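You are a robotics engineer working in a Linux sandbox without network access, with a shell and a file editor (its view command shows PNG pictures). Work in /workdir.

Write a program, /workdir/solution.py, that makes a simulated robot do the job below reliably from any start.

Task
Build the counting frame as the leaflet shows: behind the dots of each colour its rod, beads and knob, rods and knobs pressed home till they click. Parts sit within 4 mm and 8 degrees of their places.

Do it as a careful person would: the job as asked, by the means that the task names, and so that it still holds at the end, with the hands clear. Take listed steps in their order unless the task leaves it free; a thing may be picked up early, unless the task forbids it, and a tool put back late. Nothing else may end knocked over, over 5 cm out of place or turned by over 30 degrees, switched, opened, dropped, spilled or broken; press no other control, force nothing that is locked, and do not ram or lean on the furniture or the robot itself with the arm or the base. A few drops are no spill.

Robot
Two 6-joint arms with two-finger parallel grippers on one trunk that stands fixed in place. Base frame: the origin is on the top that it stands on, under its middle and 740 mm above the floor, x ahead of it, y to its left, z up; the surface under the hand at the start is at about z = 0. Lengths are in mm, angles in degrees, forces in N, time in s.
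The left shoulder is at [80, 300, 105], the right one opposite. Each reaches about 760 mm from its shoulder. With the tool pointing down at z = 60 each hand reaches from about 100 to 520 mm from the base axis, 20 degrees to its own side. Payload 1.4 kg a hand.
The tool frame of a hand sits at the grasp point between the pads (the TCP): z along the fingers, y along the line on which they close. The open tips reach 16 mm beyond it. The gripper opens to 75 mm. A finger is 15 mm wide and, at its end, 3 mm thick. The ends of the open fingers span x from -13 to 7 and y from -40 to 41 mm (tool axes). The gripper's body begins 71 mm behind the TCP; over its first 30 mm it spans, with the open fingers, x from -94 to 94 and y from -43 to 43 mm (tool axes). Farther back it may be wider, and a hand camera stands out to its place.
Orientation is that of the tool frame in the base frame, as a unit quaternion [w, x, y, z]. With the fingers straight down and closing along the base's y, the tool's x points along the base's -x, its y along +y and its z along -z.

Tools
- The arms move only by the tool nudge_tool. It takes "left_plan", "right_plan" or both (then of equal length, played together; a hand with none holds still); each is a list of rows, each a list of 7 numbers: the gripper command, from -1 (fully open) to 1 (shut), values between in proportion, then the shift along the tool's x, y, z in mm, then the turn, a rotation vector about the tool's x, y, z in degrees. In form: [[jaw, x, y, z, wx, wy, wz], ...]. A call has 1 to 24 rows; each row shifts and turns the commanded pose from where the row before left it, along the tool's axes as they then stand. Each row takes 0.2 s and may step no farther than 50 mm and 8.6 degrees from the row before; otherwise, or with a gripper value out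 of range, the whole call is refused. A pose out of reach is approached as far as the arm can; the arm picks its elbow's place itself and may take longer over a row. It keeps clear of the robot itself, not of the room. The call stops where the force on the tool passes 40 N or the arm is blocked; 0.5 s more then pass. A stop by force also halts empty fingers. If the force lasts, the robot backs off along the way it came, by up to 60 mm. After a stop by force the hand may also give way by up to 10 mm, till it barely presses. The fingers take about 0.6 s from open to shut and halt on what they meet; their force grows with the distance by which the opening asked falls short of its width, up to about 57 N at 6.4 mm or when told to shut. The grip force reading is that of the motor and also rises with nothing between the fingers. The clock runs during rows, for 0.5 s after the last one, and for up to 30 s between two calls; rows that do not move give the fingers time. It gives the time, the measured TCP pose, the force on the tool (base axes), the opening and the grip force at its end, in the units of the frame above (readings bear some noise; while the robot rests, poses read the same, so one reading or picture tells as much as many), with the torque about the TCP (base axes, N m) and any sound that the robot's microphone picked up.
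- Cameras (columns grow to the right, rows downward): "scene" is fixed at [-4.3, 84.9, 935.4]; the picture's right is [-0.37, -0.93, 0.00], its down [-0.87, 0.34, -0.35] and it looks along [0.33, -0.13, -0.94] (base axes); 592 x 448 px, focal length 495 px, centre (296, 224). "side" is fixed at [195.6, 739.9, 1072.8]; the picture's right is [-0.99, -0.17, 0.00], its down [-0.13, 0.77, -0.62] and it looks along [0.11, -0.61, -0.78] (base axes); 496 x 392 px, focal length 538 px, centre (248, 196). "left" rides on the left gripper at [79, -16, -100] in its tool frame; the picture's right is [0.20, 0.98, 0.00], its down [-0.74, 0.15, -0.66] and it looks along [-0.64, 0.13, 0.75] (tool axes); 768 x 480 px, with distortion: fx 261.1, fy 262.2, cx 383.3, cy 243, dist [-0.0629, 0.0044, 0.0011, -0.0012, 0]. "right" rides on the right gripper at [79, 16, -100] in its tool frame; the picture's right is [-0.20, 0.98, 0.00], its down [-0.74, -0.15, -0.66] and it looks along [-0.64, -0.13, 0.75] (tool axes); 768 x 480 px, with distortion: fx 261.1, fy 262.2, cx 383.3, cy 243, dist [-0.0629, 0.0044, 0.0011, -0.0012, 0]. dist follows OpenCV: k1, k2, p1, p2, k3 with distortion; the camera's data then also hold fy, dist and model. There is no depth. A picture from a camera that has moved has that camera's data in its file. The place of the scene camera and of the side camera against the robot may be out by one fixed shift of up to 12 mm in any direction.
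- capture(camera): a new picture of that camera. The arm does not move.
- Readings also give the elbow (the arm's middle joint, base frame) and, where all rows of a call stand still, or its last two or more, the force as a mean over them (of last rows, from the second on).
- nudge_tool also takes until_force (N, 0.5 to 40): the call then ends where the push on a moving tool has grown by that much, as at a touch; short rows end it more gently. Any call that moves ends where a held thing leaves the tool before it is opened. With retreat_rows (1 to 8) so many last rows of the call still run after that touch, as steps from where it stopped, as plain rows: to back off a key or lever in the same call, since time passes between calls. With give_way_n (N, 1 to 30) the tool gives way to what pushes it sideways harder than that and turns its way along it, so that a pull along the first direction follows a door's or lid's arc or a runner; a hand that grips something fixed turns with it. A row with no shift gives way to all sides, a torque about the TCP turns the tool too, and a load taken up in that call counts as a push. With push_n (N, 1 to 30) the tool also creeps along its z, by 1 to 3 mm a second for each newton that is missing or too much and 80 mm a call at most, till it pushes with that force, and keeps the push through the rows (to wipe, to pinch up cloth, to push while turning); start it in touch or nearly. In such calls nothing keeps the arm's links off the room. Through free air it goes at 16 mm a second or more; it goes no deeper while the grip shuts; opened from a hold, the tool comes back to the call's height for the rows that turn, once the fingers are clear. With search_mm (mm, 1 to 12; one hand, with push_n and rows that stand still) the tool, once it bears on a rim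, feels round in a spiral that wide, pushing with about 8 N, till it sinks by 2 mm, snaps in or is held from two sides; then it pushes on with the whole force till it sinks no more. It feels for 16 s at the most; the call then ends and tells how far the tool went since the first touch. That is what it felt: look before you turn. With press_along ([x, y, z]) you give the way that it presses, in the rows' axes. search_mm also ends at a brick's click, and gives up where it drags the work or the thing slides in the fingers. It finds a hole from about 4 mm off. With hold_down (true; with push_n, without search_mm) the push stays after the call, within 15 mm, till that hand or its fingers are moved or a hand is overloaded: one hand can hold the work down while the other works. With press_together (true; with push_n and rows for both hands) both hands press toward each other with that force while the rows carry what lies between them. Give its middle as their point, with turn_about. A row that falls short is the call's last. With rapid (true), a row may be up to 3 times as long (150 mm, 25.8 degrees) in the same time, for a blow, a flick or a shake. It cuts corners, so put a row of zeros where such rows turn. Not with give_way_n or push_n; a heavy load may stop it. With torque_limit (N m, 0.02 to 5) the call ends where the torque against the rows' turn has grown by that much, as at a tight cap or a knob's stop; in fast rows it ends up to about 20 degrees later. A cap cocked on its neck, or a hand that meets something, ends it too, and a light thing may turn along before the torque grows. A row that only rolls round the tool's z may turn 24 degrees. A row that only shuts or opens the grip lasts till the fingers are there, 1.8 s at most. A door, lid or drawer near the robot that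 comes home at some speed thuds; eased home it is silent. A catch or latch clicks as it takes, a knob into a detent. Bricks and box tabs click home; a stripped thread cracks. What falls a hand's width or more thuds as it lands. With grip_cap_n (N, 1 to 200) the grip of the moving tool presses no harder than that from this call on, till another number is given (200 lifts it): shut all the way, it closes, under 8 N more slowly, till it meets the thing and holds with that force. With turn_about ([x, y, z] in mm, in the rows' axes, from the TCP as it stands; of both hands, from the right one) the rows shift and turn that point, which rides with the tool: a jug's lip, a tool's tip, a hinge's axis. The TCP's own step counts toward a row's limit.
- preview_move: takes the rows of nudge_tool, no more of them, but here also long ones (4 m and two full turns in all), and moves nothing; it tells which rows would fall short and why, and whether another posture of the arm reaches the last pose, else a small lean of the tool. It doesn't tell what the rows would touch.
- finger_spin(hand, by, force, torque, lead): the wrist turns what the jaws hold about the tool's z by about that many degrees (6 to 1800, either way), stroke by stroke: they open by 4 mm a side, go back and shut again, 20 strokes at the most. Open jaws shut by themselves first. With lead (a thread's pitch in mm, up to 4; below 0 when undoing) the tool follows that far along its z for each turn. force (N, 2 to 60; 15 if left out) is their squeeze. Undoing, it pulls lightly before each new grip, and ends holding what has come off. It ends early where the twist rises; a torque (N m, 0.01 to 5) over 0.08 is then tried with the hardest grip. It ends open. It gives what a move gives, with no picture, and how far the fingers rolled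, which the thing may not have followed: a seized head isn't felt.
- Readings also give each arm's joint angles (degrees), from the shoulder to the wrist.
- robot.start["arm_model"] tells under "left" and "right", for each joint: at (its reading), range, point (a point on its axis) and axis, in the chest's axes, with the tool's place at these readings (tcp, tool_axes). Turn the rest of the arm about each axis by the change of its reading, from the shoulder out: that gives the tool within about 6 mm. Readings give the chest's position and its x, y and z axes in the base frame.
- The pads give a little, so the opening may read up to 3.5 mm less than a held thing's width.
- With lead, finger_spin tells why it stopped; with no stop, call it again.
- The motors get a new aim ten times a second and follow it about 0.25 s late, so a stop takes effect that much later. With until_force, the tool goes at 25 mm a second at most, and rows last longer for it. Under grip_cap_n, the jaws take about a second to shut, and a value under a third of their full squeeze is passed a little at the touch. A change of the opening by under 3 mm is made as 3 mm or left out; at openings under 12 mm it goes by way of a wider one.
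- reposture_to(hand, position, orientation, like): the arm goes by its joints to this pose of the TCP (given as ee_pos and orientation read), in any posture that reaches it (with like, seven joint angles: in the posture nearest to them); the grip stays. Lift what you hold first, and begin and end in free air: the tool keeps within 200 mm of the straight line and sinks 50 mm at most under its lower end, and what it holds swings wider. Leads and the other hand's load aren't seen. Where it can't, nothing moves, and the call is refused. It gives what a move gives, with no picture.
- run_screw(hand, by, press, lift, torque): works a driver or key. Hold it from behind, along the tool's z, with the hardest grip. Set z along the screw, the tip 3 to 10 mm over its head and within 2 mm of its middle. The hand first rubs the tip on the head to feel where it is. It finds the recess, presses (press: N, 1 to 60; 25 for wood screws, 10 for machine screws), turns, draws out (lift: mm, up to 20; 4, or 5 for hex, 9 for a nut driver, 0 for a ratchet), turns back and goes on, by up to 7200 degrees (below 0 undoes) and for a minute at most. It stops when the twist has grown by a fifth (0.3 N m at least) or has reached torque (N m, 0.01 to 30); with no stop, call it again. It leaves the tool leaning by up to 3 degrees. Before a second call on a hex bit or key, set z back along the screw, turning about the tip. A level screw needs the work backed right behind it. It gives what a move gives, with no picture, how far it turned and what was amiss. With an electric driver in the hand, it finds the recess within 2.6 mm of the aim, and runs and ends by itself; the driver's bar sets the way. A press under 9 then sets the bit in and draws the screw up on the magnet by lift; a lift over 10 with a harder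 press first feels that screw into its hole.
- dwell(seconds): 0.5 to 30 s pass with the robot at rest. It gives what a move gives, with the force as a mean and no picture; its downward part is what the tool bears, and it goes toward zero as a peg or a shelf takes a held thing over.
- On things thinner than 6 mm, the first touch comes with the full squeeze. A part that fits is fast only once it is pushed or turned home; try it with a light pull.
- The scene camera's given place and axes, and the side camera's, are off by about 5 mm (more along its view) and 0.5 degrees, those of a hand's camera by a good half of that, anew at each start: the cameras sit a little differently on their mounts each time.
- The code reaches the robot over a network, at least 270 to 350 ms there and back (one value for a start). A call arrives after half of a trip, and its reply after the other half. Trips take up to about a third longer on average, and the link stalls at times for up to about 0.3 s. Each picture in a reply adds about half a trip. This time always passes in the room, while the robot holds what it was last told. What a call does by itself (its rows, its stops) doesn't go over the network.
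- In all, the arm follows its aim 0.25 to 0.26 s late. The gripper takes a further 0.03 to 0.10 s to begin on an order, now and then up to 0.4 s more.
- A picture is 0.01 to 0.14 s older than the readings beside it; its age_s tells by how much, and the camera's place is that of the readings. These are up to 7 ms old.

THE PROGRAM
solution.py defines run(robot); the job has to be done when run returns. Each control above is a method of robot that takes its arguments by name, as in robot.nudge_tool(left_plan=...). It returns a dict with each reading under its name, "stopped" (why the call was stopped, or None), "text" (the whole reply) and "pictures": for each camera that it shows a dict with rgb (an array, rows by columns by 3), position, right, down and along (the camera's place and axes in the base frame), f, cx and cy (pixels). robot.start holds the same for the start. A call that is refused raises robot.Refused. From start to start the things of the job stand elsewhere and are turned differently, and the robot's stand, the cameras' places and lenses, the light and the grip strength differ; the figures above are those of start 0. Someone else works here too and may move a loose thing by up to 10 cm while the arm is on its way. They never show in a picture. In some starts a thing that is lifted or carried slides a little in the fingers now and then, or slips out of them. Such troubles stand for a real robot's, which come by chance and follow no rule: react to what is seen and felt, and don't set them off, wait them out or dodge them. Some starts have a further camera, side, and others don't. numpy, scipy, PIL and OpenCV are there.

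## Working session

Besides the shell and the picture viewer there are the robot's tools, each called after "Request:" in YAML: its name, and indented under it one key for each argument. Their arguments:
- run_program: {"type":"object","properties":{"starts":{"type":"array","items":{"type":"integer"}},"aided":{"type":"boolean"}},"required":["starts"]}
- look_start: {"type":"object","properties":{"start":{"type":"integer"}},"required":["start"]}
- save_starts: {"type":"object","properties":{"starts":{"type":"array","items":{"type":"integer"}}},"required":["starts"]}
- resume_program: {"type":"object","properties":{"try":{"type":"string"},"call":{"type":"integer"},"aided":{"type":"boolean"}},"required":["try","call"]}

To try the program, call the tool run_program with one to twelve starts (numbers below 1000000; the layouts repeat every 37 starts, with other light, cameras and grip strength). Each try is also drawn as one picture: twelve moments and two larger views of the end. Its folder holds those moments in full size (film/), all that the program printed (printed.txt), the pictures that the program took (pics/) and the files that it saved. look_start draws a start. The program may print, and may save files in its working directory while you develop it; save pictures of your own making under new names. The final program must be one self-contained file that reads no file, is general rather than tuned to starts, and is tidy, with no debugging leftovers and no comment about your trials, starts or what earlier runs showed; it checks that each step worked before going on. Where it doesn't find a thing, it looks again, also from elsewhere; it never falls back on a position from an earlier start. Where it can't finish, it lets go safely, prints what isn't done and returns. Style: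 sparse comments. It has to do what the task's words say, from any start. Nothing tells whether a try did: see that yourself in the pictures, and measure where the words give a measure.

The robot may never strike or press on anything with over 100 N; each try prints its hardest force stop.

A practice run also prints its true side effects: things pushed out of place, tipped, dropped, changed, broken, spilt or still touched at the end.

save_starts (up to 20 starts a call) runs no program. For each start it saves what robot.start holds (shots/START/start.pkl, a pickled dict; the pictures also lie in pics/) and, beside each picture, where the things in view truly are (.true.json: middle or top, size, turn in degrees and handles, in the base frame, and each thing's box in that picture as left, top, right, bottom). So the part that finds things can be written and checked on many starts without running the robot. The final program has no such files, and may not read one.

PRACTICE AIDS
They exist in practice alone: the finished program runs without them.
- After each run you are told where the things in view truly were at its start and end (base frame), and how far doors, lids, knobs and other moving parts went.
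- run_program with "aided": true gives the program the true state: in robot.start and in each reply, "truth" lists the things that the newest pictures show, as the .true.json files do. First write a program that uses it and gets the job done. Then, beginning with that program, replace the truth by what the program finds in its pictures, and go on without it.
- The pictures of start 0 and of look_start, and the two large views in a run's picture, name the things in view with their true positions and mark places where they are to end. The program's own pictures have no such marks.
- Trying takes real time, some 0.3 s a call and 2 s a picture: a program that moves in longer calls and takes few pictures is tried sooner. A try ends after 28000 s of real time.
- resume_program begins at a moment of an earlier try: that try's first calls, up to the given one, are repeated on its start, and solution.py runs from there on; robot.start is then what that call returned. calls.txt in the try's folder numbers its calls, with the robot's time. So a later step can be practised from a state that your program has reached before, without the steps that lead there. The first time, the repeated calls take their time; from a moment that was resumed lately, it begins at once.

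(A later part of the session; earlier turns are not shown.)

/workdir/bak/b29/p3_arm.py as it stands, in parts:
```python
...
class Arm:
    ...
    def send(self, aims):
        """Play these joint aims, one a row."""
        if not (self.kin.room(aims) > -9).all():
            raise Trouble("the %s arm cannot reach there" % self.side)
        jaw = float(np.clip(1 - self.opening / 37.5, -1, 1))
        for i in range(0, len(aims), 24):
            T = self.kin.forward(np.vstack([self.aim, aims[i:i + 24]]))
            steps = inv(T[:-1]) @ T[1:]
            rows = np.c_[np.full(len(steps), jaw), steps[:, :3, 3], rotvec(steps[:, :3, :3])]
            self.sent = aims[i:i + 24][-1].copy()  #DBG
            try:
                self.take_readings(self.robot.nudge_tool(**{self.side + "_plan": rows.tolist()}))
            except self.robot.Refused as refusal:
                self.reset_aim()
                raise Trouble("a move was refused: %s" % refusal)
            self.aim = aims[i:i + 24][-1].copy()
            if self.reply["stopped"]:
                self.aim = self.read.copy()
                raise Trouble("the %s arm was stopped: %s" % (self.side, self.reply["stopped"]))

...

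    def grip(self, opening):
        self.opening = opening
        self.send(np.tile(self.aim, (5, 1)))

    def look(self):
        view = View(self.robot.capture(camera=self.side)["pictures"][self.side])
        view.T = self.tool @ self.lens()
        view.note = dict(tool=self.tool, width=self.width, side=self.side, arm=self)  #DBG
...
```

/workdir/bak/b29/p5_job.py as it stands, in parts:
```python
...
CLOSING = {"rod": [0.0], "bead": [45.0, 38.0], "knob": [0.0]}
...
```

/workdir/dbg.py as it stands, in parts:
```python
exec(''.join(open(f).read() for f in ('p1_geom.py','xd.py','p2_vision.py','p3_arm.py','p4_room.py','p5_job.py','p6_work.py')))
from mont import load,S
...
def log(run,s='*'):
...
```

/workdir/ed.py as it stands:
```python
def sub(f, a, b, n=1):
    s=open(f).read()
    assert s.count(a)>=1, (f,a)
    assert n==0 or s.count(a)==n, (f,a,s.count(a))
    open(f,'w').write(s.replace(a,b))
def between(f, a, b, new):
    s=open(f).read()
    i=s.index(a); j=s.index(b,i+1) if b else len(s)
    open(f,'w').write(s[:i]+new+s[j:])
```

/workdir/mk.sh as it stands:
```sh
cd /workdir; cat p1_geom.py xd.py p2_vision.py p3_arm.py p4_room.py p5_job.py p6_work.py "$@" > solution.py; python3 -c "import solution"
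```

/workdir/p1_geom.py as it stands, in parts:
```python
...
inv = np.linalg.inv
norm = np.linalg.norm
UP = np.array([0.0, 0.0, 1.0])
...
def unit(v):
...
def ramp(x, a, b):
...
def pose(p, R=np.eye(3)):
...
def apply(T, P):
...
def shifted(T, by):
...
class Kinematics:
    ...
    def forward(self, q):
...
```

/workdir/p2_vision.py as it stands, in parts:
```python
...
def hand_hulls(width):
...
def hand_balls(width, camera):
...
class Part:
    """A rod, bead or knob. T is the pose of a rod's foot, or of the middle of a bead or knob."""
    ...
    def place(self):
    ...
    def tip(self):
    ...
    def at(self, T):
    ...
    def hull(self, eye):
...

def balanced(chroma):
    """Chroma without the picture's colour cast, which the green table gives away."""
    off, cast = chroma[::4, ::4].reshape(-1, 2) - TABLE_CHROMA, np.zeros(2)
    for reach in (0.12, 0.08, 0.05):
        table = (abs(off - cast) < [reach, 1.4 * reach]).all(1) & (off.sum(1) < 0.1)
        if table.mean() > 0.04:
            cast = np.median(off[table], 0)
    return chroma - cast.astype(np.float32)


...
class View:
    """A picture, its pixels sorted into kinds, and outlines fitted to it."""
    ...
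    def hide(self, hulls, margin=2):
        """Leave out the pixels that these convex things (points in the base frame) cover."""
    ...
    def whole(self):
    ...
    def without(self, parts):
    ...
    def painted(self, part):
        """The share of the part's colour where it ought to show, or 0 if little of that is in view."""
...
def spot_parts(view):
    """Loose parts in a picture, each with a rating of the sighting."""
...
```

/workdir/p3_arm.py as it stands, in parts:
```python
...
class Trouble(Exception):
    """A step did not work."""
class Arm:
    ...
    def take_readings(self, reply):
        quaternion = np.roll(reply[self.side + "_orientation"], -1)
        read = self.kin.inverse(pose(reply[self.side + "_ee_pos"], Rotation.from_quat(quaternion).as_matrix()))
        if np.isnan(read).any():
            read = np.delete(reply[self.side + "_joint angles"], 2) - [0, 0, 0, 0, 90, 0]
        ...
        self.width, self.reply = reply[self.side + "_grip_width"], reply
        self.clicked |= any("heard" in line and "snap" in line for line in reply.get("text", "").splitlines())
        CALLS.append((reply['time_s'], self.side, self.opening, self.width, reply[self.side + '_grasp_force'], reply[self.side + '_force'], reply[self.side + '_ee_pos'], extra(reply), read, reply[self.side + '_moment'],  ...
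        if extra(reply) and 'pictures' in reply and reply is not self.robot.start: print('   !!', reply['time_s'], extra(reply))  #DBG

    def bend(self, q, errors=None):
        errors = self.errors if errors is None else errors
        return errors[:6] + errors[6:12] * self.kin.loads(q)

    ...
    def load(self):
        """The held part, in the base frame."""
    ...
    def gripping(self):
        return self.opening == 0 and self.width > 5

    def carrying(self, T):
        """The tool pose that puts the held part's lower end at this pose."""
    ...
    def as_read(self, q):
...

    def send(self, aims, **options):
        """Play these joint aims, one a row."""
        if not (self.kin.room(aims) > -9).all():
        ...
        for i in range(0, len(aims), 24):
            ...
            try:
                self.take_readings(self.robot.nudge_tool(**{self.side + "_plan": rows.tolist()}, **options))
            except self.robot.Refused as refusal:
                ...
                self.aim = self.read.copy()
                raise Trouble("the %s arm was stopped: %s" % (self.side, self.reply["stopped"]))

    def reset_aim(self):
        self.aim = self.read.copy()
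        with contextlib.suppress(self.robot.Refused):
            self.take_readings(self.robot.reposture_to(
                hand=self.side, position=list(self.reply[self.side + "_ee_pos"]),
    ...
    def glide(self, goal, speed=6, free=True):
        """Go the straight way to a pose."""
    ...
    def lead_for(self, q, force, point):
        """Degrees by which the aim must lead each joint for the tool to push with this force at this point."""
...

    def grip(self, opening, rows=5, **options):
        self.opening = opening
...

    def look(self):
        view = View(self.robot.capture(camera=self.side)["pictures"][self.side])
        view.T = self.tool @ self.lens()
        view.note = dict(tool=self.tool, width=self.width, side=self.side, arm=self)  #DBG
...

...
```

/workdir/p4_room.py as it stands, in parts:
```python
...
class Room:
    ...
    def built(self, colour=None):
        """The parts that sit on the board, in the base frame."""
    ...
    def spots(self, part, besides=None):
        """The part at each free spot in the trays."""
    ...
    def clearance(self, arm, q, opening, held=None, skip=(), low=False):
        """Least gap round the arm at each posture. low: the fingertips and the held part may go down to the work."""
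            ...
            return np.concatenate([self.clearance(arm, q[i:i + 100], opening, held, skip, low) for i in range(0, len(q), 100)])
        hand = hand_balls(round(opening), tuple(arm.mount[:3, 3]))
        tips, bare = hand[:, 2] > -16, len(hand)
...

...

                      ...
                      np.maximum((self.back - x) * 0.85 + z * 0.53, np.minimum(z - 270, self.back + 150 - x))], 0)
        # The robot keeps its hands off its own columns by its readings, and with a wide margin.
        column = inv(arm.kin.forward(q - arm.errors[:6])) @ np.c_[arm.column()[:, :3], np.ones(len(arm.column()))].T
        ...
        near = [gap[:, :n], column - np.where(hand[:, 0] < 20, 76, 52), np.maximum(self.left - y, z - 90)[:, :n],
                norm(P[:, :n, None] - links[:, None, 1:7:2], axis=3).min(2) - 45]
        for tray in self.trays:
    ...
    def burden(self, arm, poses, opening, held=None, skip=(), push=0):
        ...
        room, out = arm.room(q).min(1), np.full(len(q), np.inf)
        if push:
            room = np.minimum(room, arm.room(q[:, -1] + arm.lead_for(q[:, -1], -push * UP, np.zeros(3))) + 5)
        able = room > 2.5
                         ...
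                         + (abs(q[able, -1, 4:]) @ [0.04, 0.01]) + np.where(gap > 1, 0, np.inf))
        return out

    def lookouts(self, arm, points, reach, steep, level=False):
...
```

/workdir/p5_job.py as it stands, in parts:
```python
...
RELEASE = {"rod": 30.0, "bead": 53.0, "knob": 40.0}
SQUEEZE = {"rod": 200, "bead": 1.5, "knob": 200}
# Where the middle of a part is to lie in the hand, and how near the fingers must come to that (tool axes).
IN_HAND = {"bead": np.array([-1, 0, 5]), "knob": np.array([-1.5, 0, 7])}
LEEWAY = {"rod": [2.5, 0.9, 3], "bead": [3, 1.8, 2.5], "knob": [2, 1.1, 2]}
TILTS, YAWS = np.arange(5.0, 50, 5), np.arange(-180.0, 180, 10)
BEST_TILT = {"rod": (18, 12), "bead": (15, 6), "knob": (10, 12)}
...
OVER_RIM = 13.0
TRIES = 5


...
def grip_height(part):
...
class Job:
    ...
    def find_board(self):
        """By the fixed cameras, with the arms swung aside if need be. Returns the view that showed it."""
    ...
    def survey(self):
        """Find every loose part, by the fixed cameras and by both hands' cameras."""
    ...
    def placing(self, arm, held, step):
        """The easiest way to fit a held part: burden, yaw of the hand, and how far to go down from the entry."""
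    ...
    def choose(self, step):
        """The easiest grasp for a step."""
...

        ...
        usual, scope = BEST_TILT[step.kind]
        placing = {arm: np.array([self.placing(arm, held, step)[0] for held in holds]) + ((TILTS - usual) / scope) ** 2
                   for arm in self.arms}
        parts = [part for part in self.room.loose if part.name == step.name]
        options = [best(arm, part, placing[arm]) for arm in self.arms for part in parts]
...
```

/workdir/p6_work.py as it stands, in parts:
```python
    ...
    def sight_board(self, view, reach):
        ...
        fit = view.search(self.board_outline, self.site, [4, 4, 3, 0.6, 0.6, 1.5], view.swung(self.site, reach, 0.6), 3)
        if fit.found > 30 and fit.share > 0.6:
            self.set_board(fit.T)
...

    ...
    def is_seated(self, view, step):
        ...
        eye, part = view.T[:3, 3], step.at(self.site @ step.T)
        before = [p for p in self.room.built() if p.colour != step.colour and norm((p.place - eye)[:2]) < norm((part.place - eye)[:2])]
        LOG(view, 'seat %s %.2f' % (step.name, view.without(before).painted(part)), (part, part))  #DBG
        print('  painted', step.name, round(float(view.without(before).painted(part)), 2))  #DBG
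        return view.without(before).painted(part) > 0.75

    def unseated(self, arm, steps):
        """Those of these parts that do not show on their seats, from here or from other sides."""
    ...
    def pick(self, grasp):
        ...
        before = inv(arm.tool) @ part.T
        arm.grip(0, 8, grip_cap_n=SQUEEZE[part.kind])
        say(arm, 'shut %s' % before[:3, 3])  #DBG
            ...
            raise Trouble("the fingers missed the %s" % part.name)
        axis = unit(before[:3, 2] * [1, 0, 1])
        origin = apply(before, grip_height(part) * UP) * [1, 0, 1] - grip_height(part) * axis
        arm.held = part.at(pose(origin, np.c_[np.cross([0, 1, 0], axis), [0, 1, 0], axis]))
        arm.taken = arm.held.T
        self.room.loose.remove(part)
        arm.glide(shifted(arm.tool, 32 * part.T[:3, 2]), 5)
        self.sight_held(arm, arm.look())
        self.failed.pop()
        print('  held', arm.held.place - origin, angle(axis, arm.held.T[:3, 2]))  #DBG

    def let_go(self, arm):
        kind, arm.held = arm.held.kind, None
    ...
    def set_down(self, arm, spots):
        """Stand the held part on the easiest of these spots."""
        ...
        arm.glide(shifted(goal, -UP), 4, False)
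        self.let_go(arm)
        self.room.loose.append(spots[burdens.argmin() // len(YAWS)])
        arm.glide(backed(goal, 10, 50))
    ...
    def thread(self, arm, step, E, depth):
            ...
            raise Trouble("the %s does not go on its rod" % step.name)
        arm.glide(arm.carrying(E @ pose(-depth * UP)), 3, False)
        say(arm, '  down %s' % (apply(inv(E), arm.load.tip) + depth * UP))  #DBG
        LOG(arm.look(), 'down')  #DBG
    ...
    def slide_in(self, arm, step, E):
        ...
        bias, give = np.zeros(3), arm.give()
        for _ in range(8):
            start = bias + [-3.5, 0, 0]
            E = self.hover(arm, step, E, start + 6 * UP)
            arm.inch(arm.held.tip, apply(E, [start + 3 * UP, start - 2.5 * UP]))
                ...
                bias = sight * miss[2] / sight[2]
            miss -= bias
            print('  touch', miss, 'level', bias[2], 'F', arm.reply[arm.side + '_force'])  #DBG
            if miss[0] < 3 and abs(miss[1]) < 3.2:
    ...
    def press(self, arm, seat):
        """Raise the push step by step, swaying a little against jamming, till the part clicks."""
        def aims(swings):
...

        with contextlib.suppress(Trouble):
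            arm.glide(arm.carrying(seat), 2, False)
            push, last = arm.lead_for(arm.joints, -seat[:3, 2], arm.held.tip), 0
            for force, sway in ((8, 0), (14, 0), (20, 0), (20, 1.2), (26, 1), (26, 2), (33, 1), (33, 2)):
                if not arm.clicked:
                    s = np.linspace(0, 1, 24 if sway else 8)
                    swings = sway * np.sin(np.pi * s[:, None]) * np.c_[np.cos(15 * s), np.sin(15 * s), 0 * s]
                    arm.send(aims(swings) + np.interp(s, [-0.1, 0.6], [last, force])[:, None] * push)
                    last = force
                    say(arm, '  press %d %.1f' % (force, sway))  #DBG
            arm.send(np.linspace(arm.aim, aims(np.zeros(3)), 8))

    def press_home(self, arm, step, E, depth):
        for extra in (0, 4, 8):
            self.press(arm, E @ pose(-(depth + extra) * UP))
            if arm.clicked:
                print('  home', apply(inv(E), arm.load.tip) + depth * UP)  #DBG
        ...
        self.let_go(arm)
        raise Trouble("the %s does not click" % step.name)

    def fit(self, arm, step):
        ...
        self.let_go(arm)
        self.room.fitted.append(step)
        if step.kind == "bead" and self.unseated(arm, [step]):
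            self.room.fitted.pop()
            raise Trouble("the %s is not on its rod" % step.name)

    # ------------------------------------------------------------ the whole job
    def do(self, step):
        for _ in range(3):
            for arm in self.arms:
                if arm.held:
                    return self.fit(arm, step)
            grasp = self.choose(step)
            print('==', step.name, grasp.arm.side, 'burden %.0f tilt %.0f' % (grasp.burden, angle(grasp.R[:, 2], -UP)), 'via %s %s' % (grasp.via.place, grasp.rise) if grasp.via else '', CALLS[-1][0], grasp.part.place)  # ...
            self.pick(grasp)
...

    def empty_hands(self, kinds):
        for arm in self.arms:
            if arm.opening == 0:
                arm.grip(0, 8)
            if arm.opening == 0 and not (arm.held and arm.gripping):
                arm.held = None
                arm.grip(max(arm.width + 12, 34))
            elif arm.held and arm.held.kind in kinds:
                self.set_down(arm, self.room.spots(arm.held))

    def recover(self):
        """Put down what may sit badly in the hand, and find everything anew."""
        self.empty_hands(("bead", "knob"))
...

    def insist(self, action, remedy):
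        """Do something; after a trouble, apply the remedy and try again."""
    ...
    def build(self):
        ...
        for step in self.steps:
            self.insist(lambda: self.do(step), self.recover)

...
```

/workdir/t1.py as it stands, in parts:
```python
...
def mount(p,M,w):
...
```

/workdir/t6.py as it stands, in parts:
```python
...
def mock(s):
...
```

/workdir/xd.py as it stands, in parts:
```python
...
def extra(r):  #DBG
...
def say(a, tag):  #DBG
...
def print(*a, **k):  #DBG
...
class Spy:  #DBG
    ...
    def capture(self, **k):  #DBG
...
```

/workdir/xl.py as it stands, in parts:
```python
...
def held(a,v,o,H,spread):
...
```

View /workdir/v/a.png

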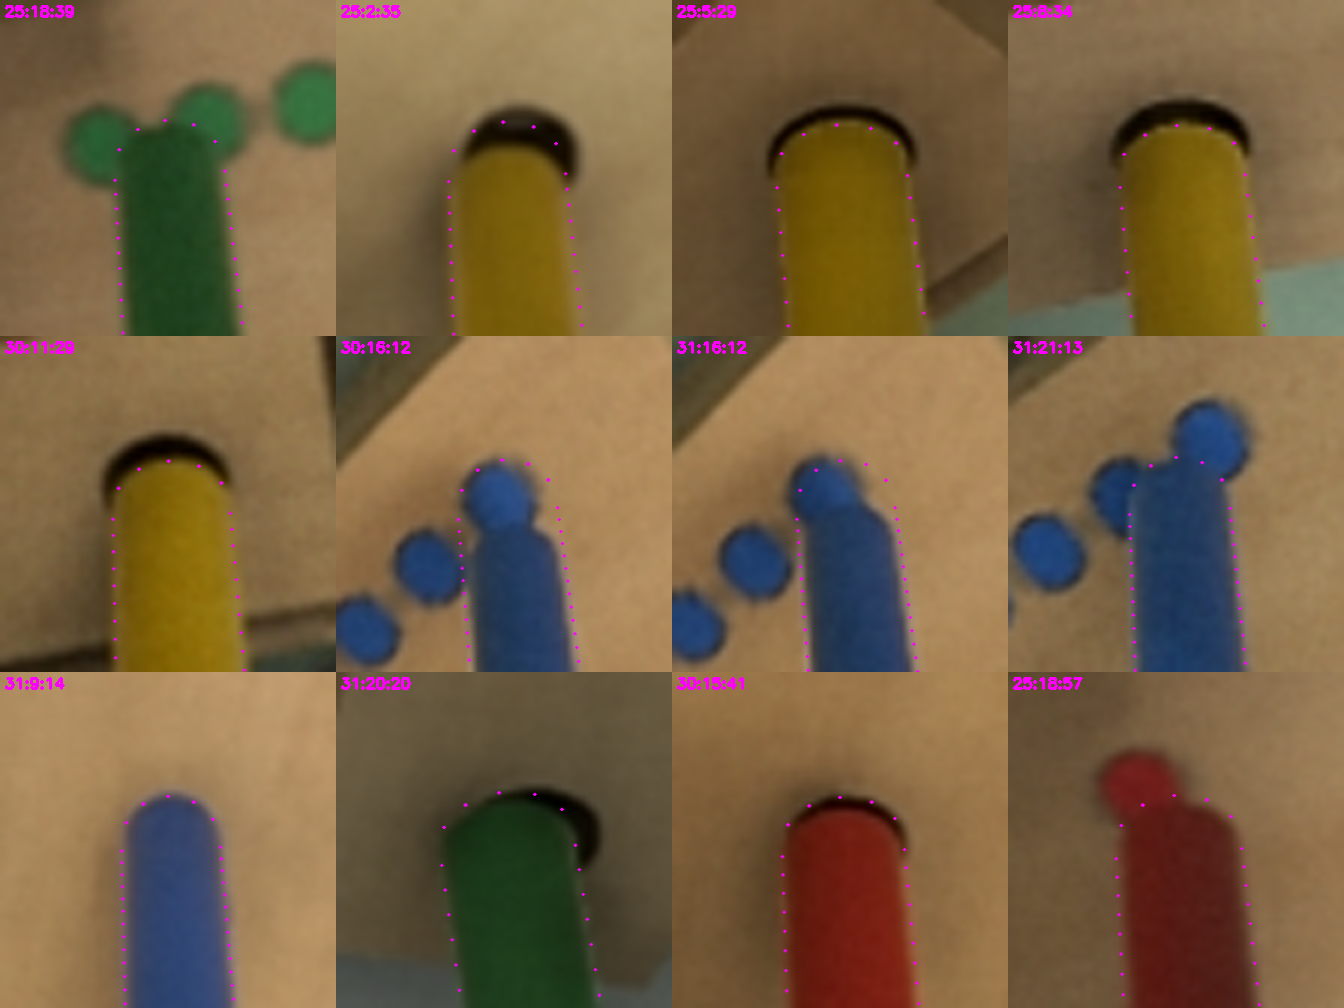

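```bash
cd /workdir && cat > e.py <<'EOF'
from ed import *
# arm
sub('p3_arm.py','''        return self.opening == 0 and self.width > 5
''','''        """Whether the held part is still between the fingers, which stop short for a soft bead."""
        if self.held.kind == "bead":
            return self.reply[self.side + "_grasp_force"] > 0.5
        return -8 < self.width - 2 * self.held.radius < 3
''')
sub('p3_arm.py','''        self.clicked |= any("heard" in line and "snap" in line for line in reply.get("text", "").splitlines())
''','''        self.listen(reply)
''')
sub('p3_arm.py','''    def bend(self, q, errors=None):
''','''    def listen(self, reply):
        self.clicked |= any("heard" in line and "snap" in line for line in reply.get("text", "").splitlines())

    def bend(self, q, errors=None):
''')
sub('p3_arm.py','''        view = View(self.robot.capture(camera=self.side)["pictures"][self.side])
''','''        reply = self.robot.capture(camera=self.side)
        self.listen(reply)
        if 'heard' in reply.get('text', ''): print('   !! capture', extra(reply))  #DBG
        view = View(reply["pictures"][self.side])
''')
sub('p3_arm.py','''    def send(self, aims, **options):
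''','''    def column_gaps(self, read, hand):
        """The robot keeps a hand off its own column by its readings, and with a wide margin."""
        column = inv(self.kin.forward(read)) @ np.c_[self.column()[:, :3], np.ones(len(self.column()))].T
        gaps = cdist(column[:, :3].transpose(0, 2, 1).reshape(-1, 3), hand[:, :3]).reshape(len(read), -1, len(hand))
        return gaps.min(1) - np.where(hand[:, 0] < 20, 73, 52)

    def hand(self, opening):
        return hand_balls(round(opening), tuple(self.mount[:3, 3]))

    def send(self, aims):
''')
sub('p3_arm.py','''rows.tolist()}, **options))''','''rows.tolist()}))''')
sub('p3_arm.py','''self.reply["stopped"]))

''','''self.reply["stopped"]))
            if "out of reach" in self.reply["text"]:
                self.reset_aim()
                raise Trouble("the %s arm fell short" % self.side)

''')
between('p3_arm.py','    def grip(self, opening','    def look(self)','''    def grip(self, opening):
        self.opening = opening
        with contextlib.suppress(Trouble):
            return self.send(np.tile(self.aim, (5, 1)))
        self.send(np.tile(self.aim, (5, 1)))

''')
# room
sub('p4_room.py','hand = hand_balls(round(opening), tuple(arm.mount[:3, 3]))','hand = arm.hand(opening)')
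between('p4_room.py','        # The robot keeps its hands','                norm(P[:, :n, None]','''        near = [gap[:, :n], arm.column_gaps(q - arm.errors[:6], hand), np.maximum(self.left - y, z - 90)[:, :n],
''')
between('p4_room.py','        if push:\n','        return out\n','''        pushed = q[:, -1] + arm.lead_for(q[:, -1], -push * UP, np.zeros(3))
        room = np.minimum(room, arm.room(pushed) + 5)
        able = room > 2.5
        if able.any():
            gap = self.clearance(arm, q[able].reshape(-1, 6), opening, held, skip, True).reshape(able.sum(), -1).min(1)
            cramped = (arm.hand(0)[:, 3] - arm.column_gaps(arm.as_read(pushed[able]), arm.hand(0))).max(1)
            out[able] = (np.maximum(20 - gap, 0) ** 2 / 10 + np.maximum(13 - room[able], 0) ** 2 / 12 + np.maximum(cramped, 0)
                         + (abs(q[able, -1, 4:]) @ [0.04, 0.01]) + np.where(gap > 1, 0, np.inf))
''')
# job
sub('p5_job.py','SQUEEZE = {"rod": 200, "bead": 1.5, "knob": 200}\n','CLOSING = {"rod": [0.0], "bead": [45.0, 39.5], "knob": [0.0]}\n')
sub('p5_job.py','np.arange(5.0, 50, 5)','np.arange(-15.0, 50, 5)')
sub('p5_job.py','''        placing = {arm: np.array([self.placing(arm, held, step)[0] for held in holds]) + ((TILTS - usual) / scope) ** 2
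                   for arm in self.arms}
''','''        placing = {arm: np.array([self.placing(arm, held, step)[0] if tilt > 0 else np.inf for held, tilt in zip(holds, TILTS)])
                   + ((TILTS - usual) / scope) ** 2 for arm in self.arms}
''')
sub('p5_job.py','TRIES = 5\n','''# Where else the way in is sought, one try after another (along and across the camera's view).
SWEEP = np.array([[0, 0, 0], [0, 0, 0], [4, 0, 0], [-4, 0, 0], [0, 1.6, 0], [0, -1.6, 0], [8, 0, 0], [-8, 0, 0]])
TRIES = 5
''')
# work
sub('p6_work.py','fit.found > 30 and fit.share > 0.6','fit.found > 30 and fit.share > 0.55')
between('p6_work.py','        arm.grip(0, 8, grip_cap_n','        self.room.loose.remove(part)','''        axis = unit(before[:3, 2] * [1, 0, 1])
        origin = apply(before, grip_height(part) * UP) * [1, 0, 1] - grip_height(part) * axis
        for opening in CLOSING[part.kind]:
            arm.grip(opening)
        say(arm, 'shut %s' % before[:3, 3])  #DBG
        arm.held = part.at(pose(origin, np.c_[np.cross([0, 1, 0], axis), [0, 1, 0], axis]))
        arm.taken = arm.held.T
        if not arm.gripping:
            self.let_go(arm)
            raise Trouble("the fingers missed the %s" % part.name)
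''')
sub('p6_work.py','''        arm.glide(arm.carrying(E @ pose(-depth * UP)), 3, False)
''','''        with contextlib.suppress(Trouble):
            arm.glide(arm.carrying(E @ pose(-depth * UP)), 3, False)
''')
sub('p6_work.py','''        for _ in range(8):
            start = bias + [-3.5, 0, 0]
''','''        for sweep in SWEEP * (1 if step.kind == "rod" else 0.5):
            start = bias + sweep + [-3.5, 0, 0]
''')
sub('p6_work.py','''            miss -= bias
            print('  touch\'''','''            miss -= bias + sweep
            print('  touch\'''')
between('p6_work.py','''        with contextlib.suppress(Trouble):
            arm.glide(arm.carrying(seat), 2, False)''','    def press_home','''        arm.glide(arm.carrying(seat), 2, False)
        push = arm.lead_for(arm.joints, -seat[:3, 2], arm.held.tip)
        for force, sway in ((8, 0), (14, 0), (20, 0), (20, 1.2), (26, 1), (26, 2), (33, 1), (33, 2)):
            if not arm.clicked:
                s = np.linspace(0, 1, 24 if sway else 8)[:, None]
                path = aims(sway * np.sin(np.pi * s) * np.c_[np.cos(15 * s), np.sin(15 * s), 0 * s]) + force * push
                with contextlib.suppress(Trouble):
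                    arm.send(path + (arm.aim - path[0]) * (1 - ramp(s, -0.1, 0.6)))
                say(arm, '  press %d %.1f' % (force, sway))  #DBG
        arm.send(np.linspace(arm.aim, aims(np.zeros(3)), 8))

''')
sub('p6_work.py','''            self.press(arm, E @ pose(-(depth + extra) * UP))
''','''            with contextlib.suppress(Trouble):
                self.press(arm, E @ pose(-(depth + extra) * UP))
''')
sub('p6_work.py','''        self.let_go(arm)
        raise Trouble("the %s does not click"''','''        raise Trouble("the %s does not click"''')
sub('p6_work.py','''            if not arm.clicked:
                if arm.held and arm.gripping:
                    arm.glide(shifted(arm.tool, max(E[2, 3] + 14 - arm.load.tip[2], 1) * UP), 3)
                raise
''','''            if arm.gripping and not arm.clicked:
                arm.glide(shifted(arm.tool, max(E[2, 3] + 14 - arm.load.tip[2], 1) * UP), 3)
            if not arm.clicked and (arm.gripping or step.kind != "bead"):
                raise
''')
between('p6_work.py','    def empty_hands(self','    def recover(self)','''    def empty_hands(self, kinds):
        for arm in self.arms:
            if arm.held:
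                arm.grip(arm.opening)
                if not arm.gripping:
                    self.let_go(arm)
                elif arm.held.kind in kinds:
                    self.set_down(arm, self.room.spots(arm.held))
            elif arm.opening < min(RELEASE.values()):
                arm.grip(arm.width + 12)

''')
sub('p6_work.py','''        before = [p for p in self.room.built() if p.colour != step.colour and norm((p.place - eye)[:2]) < norm((part.place - eye)[:2])]
''','''        before = [p for p in self.room.built() if p.colour != step.colour and norm((p.place - eye)[:2]) < norm((part.place - eye)[:2])]
''')
EOF
python3 e.py && sh mk.sh && cat > t36.py <<'EOF'
from dbg import *
np.set_printoptions(precision=2,suppress=True,linewidth=200)
R=[]
for d in sorted(glob.glob('runs/03[01]_*/log.pkl')):
    for e in pickle.load(open(d,'rb')):
        if not e['tag'].startswith('seat'): continue
        p=Part(*e['what']);v=view(e);v=v.hide([apply(e['tool'],P) for P in hand_hulls(e['width'])],3)
        n=int(round((p.place[2]-53)/34));up=p.T[:3,2]
        col=[p.at(shifted(p.T,up*34*(k-n))) for k in range(n+2)]
        sight=unit(v.T[:3,3]-p.place)
        def val(k,mask):
            w=v.without(col[:k]) if mask else v
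            outside=w.whole().hide([col[k].hull(w.T[:3,3])],0).clear;inside=cv2.erode(1-outside,np.ones((3,3)))>0;shown=inside&(w.clear>0)
            return [(w.maps[p.colour][shown]>.4).mean() if shown.any() else 0,shown.sum()/max(inside.sum(),1)]
        R.append(val(n,0)+val(n,1)+val(n+1,0)+val(n+1,1)+[n,np.degrees(np.arcsin(sight[2]))])
R=np.array(R)
for i,nm in enumerate(['pos','shown','pos masked','shown','neg','shown','neg masked','shown','n','elev']): print(nm,np.percentile(R[:,i],[0,2,10,50,90,98,100]))
EOF
python3 t36.py; grep -h -B1 "  home" runs/03[01]_*/debug.txt | grep -E "press|END" | awk '{print $1,$2,$3}' | cut -c1-14 | sed 's/END.*/END/' | sort | uniq -c
```

```text
pos [0.71 0.88 0.93 0.97 0.99 1.   1.  ]
shown [0.95 0.98 0.99 1.   1.   1.   1.  ]
pos masked [0.77 0.84 0.92 0.97 0.99 1.   1.  ]
shown [0.56 0.59 0.65 0.78 1.   1.   1.  ]
neg [0.   0.06 0.12 0.37 0.48 0.52 0.88]
shown [0.86 0.92 0.93 0.96 1.   1.   1.  ]
neg masked [0.   0.   0.   0.26 0.3  0.33 0.88]
shown [0.57 0.61 0.65 0.73 0.85 0.9  0.92]
n [0. 0. 0. 1. 2. 3. 3.]
elev [16.15 18.56 24.5  37.6  48.6  50.86 53.56]
     32 press 14 0.0
     21 press 20 0.0
      5 press 20 1.2
      2 press 26 1.0
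     10 press 8 0.0
```

```bash
cd /workdir && cat > e.py <<'EOF'
from ed import *
sub('p6_work.py','painted(part) > 0.75','painted(part) > 0.7')
between('p6_work.py','    def recover(self)','    def insist','''    def recover(self, step):
        """Put down what may sit badly in the hand, and find everything anew."""
        self.empty_hands(("bead", "knob"))
        self.find_board()
        if not any(arm.held for arm in self.arms):
            arm = self.arms[int(self.room.board[1, 3] < 0)]
            if step.kind == "bead" and not self.unseated(arm, [step]):
                self.room.fitted.append(step)
            self.survey()

''')
sub('p6_work.py','self.insist(lambda: self.do(step), self.recover)','self.insist(lambda: self.do(step), lambda: self.recover(step))')
sub('p6_work.py','''        for _ in range(3):
            for arm in self.arms:
                if arm.held:
''','''        for _ in range(3):
            if step in self.room.fitted:
                return
            for arm in self.arms:
                if arm.held:
''')
sub('p6_work.py','''            if step.kind == "bead" and not self.unseated(arm, [step]):
                self.room.fitted.append(step)
            self.survey()''','''            if step.kind == "bead" and step not in self.room.fitted and not self.unseated(arm, [step]):
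                self.room.fitted.append(step)
            self.survey()''')
sub('p6_work.py','''        self.room.fitted.append(step)
        if step.kind == "bead" and self.unseated(arm, [step]):
            self.room.fitted.pop()
            raise Trouble("the %s is not on its rod" % step.name)
''','''        self.room.fitted.append(step)
        if step.kind == "bead" and self.unseated(arm, [step]):
            self.room.fitted.pop()
            raise Trouble("the %s is not on its rod" % step.name)
''')
EOF
python3 e.py && sh mk.sh && cat > t37.py <<'EOF'
import dbg
from dbg import *
new=dbg.balanced
for name,f in (('raw',lambda c:c),('balanced',new)):
  dbg.balanced=f;tot=np.zeros(3,int)
  for d in sorted(glob.glob('runs/031_*/log.pkl')):
    L=pickle.load(open(d,'rb'));L=[e for e in L[:13] if e['tag'] in('survey','scene','side')][1:]
    for e in L:
        tr=e['truth'];tr=tr['things'] if isinstance(tr,dict) else tr
        v=view(e)
        for r,p in spot_parts(v):
            c=[t for t in tr if t['name'].replace('dough ','')==p.name and norm(np.array(t['centre'][:2])-p.place[:2])<28]
            tot[0 if c else 1 if p.place[1]<380 else 2]+=1
  print(name,tot)
EOF
time python3 t37.py; python3 - <<'EOF'
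from t6 import *
for s in (16,21,9):
    J=mock(s);out=[];t0=time.time()
    for p in J.room.loose:
        if s==16: p.T=shifted(p.T,np.array([-10,-3,0]))
    for st in J.steps:
        o=J.choose(st);p=o.part
        out.append('%s%s:%s%d(%d)%s'%(st.colour[0],st.kind[0],o.arm.side[0],round(np.degrees(np.arcsin(o.R[2,0]))),o.burden,('via%d'%o.rise) if o.via else ''))
        J.room.loose.remove(p);J.room.fitted.append(st)
    print(s,'%ds'%(time.time()-t0),*out)
EOF
```

```text
raw [534 331  29]
balanced [533 330  28]
16 15s br:r-20(0) gr:r-45(15) yr:r-20(1) rr:r-20(0) rb:l-15(2) yb:l-5(30) yb:r-5(37) gb:l-20(9) gb:l-20(9) gb:r-25(24) bb:r-25(5) bb:l-30(10) bb:l-30(10) bb:l-30(18) rk:r-5(0) yk:r-5(0) gk:r-10(0) bk:r-20(2)
21 13s br:r-20(0) gr:r-45(9) yr:r-10(1) rr:r-20(0) rb:r-15(1) yb:r-15(2) yb:r-10(2) gb:r-15(7) gb:r-15(7) gb:r-20(8) bb:r-20(6) bb:r-20(6) bb:r-20(7) bb:r-20(7) rk:r-20(2) yk:r-5(0) gk:r-10(0) bk:r-20(3)
9 12s br:r-20(0) gr:r-45(7) yr:r-10(1) rr:r-15(0) rb:r-15(1) yb:r-15(6) yb:r-15(2) gb:r-15(8) gb:r-20(9) gb:r-20(4) bb:r-20(2) bb:r-20(2) bb:r-20(3) bb:r-20(4) rk:r-5(1) yk:r-5(0) gk:r-10(0) bk:r-20(2)
real	1m32.026s
user	1m30.736s
sys	0m0.776s
```

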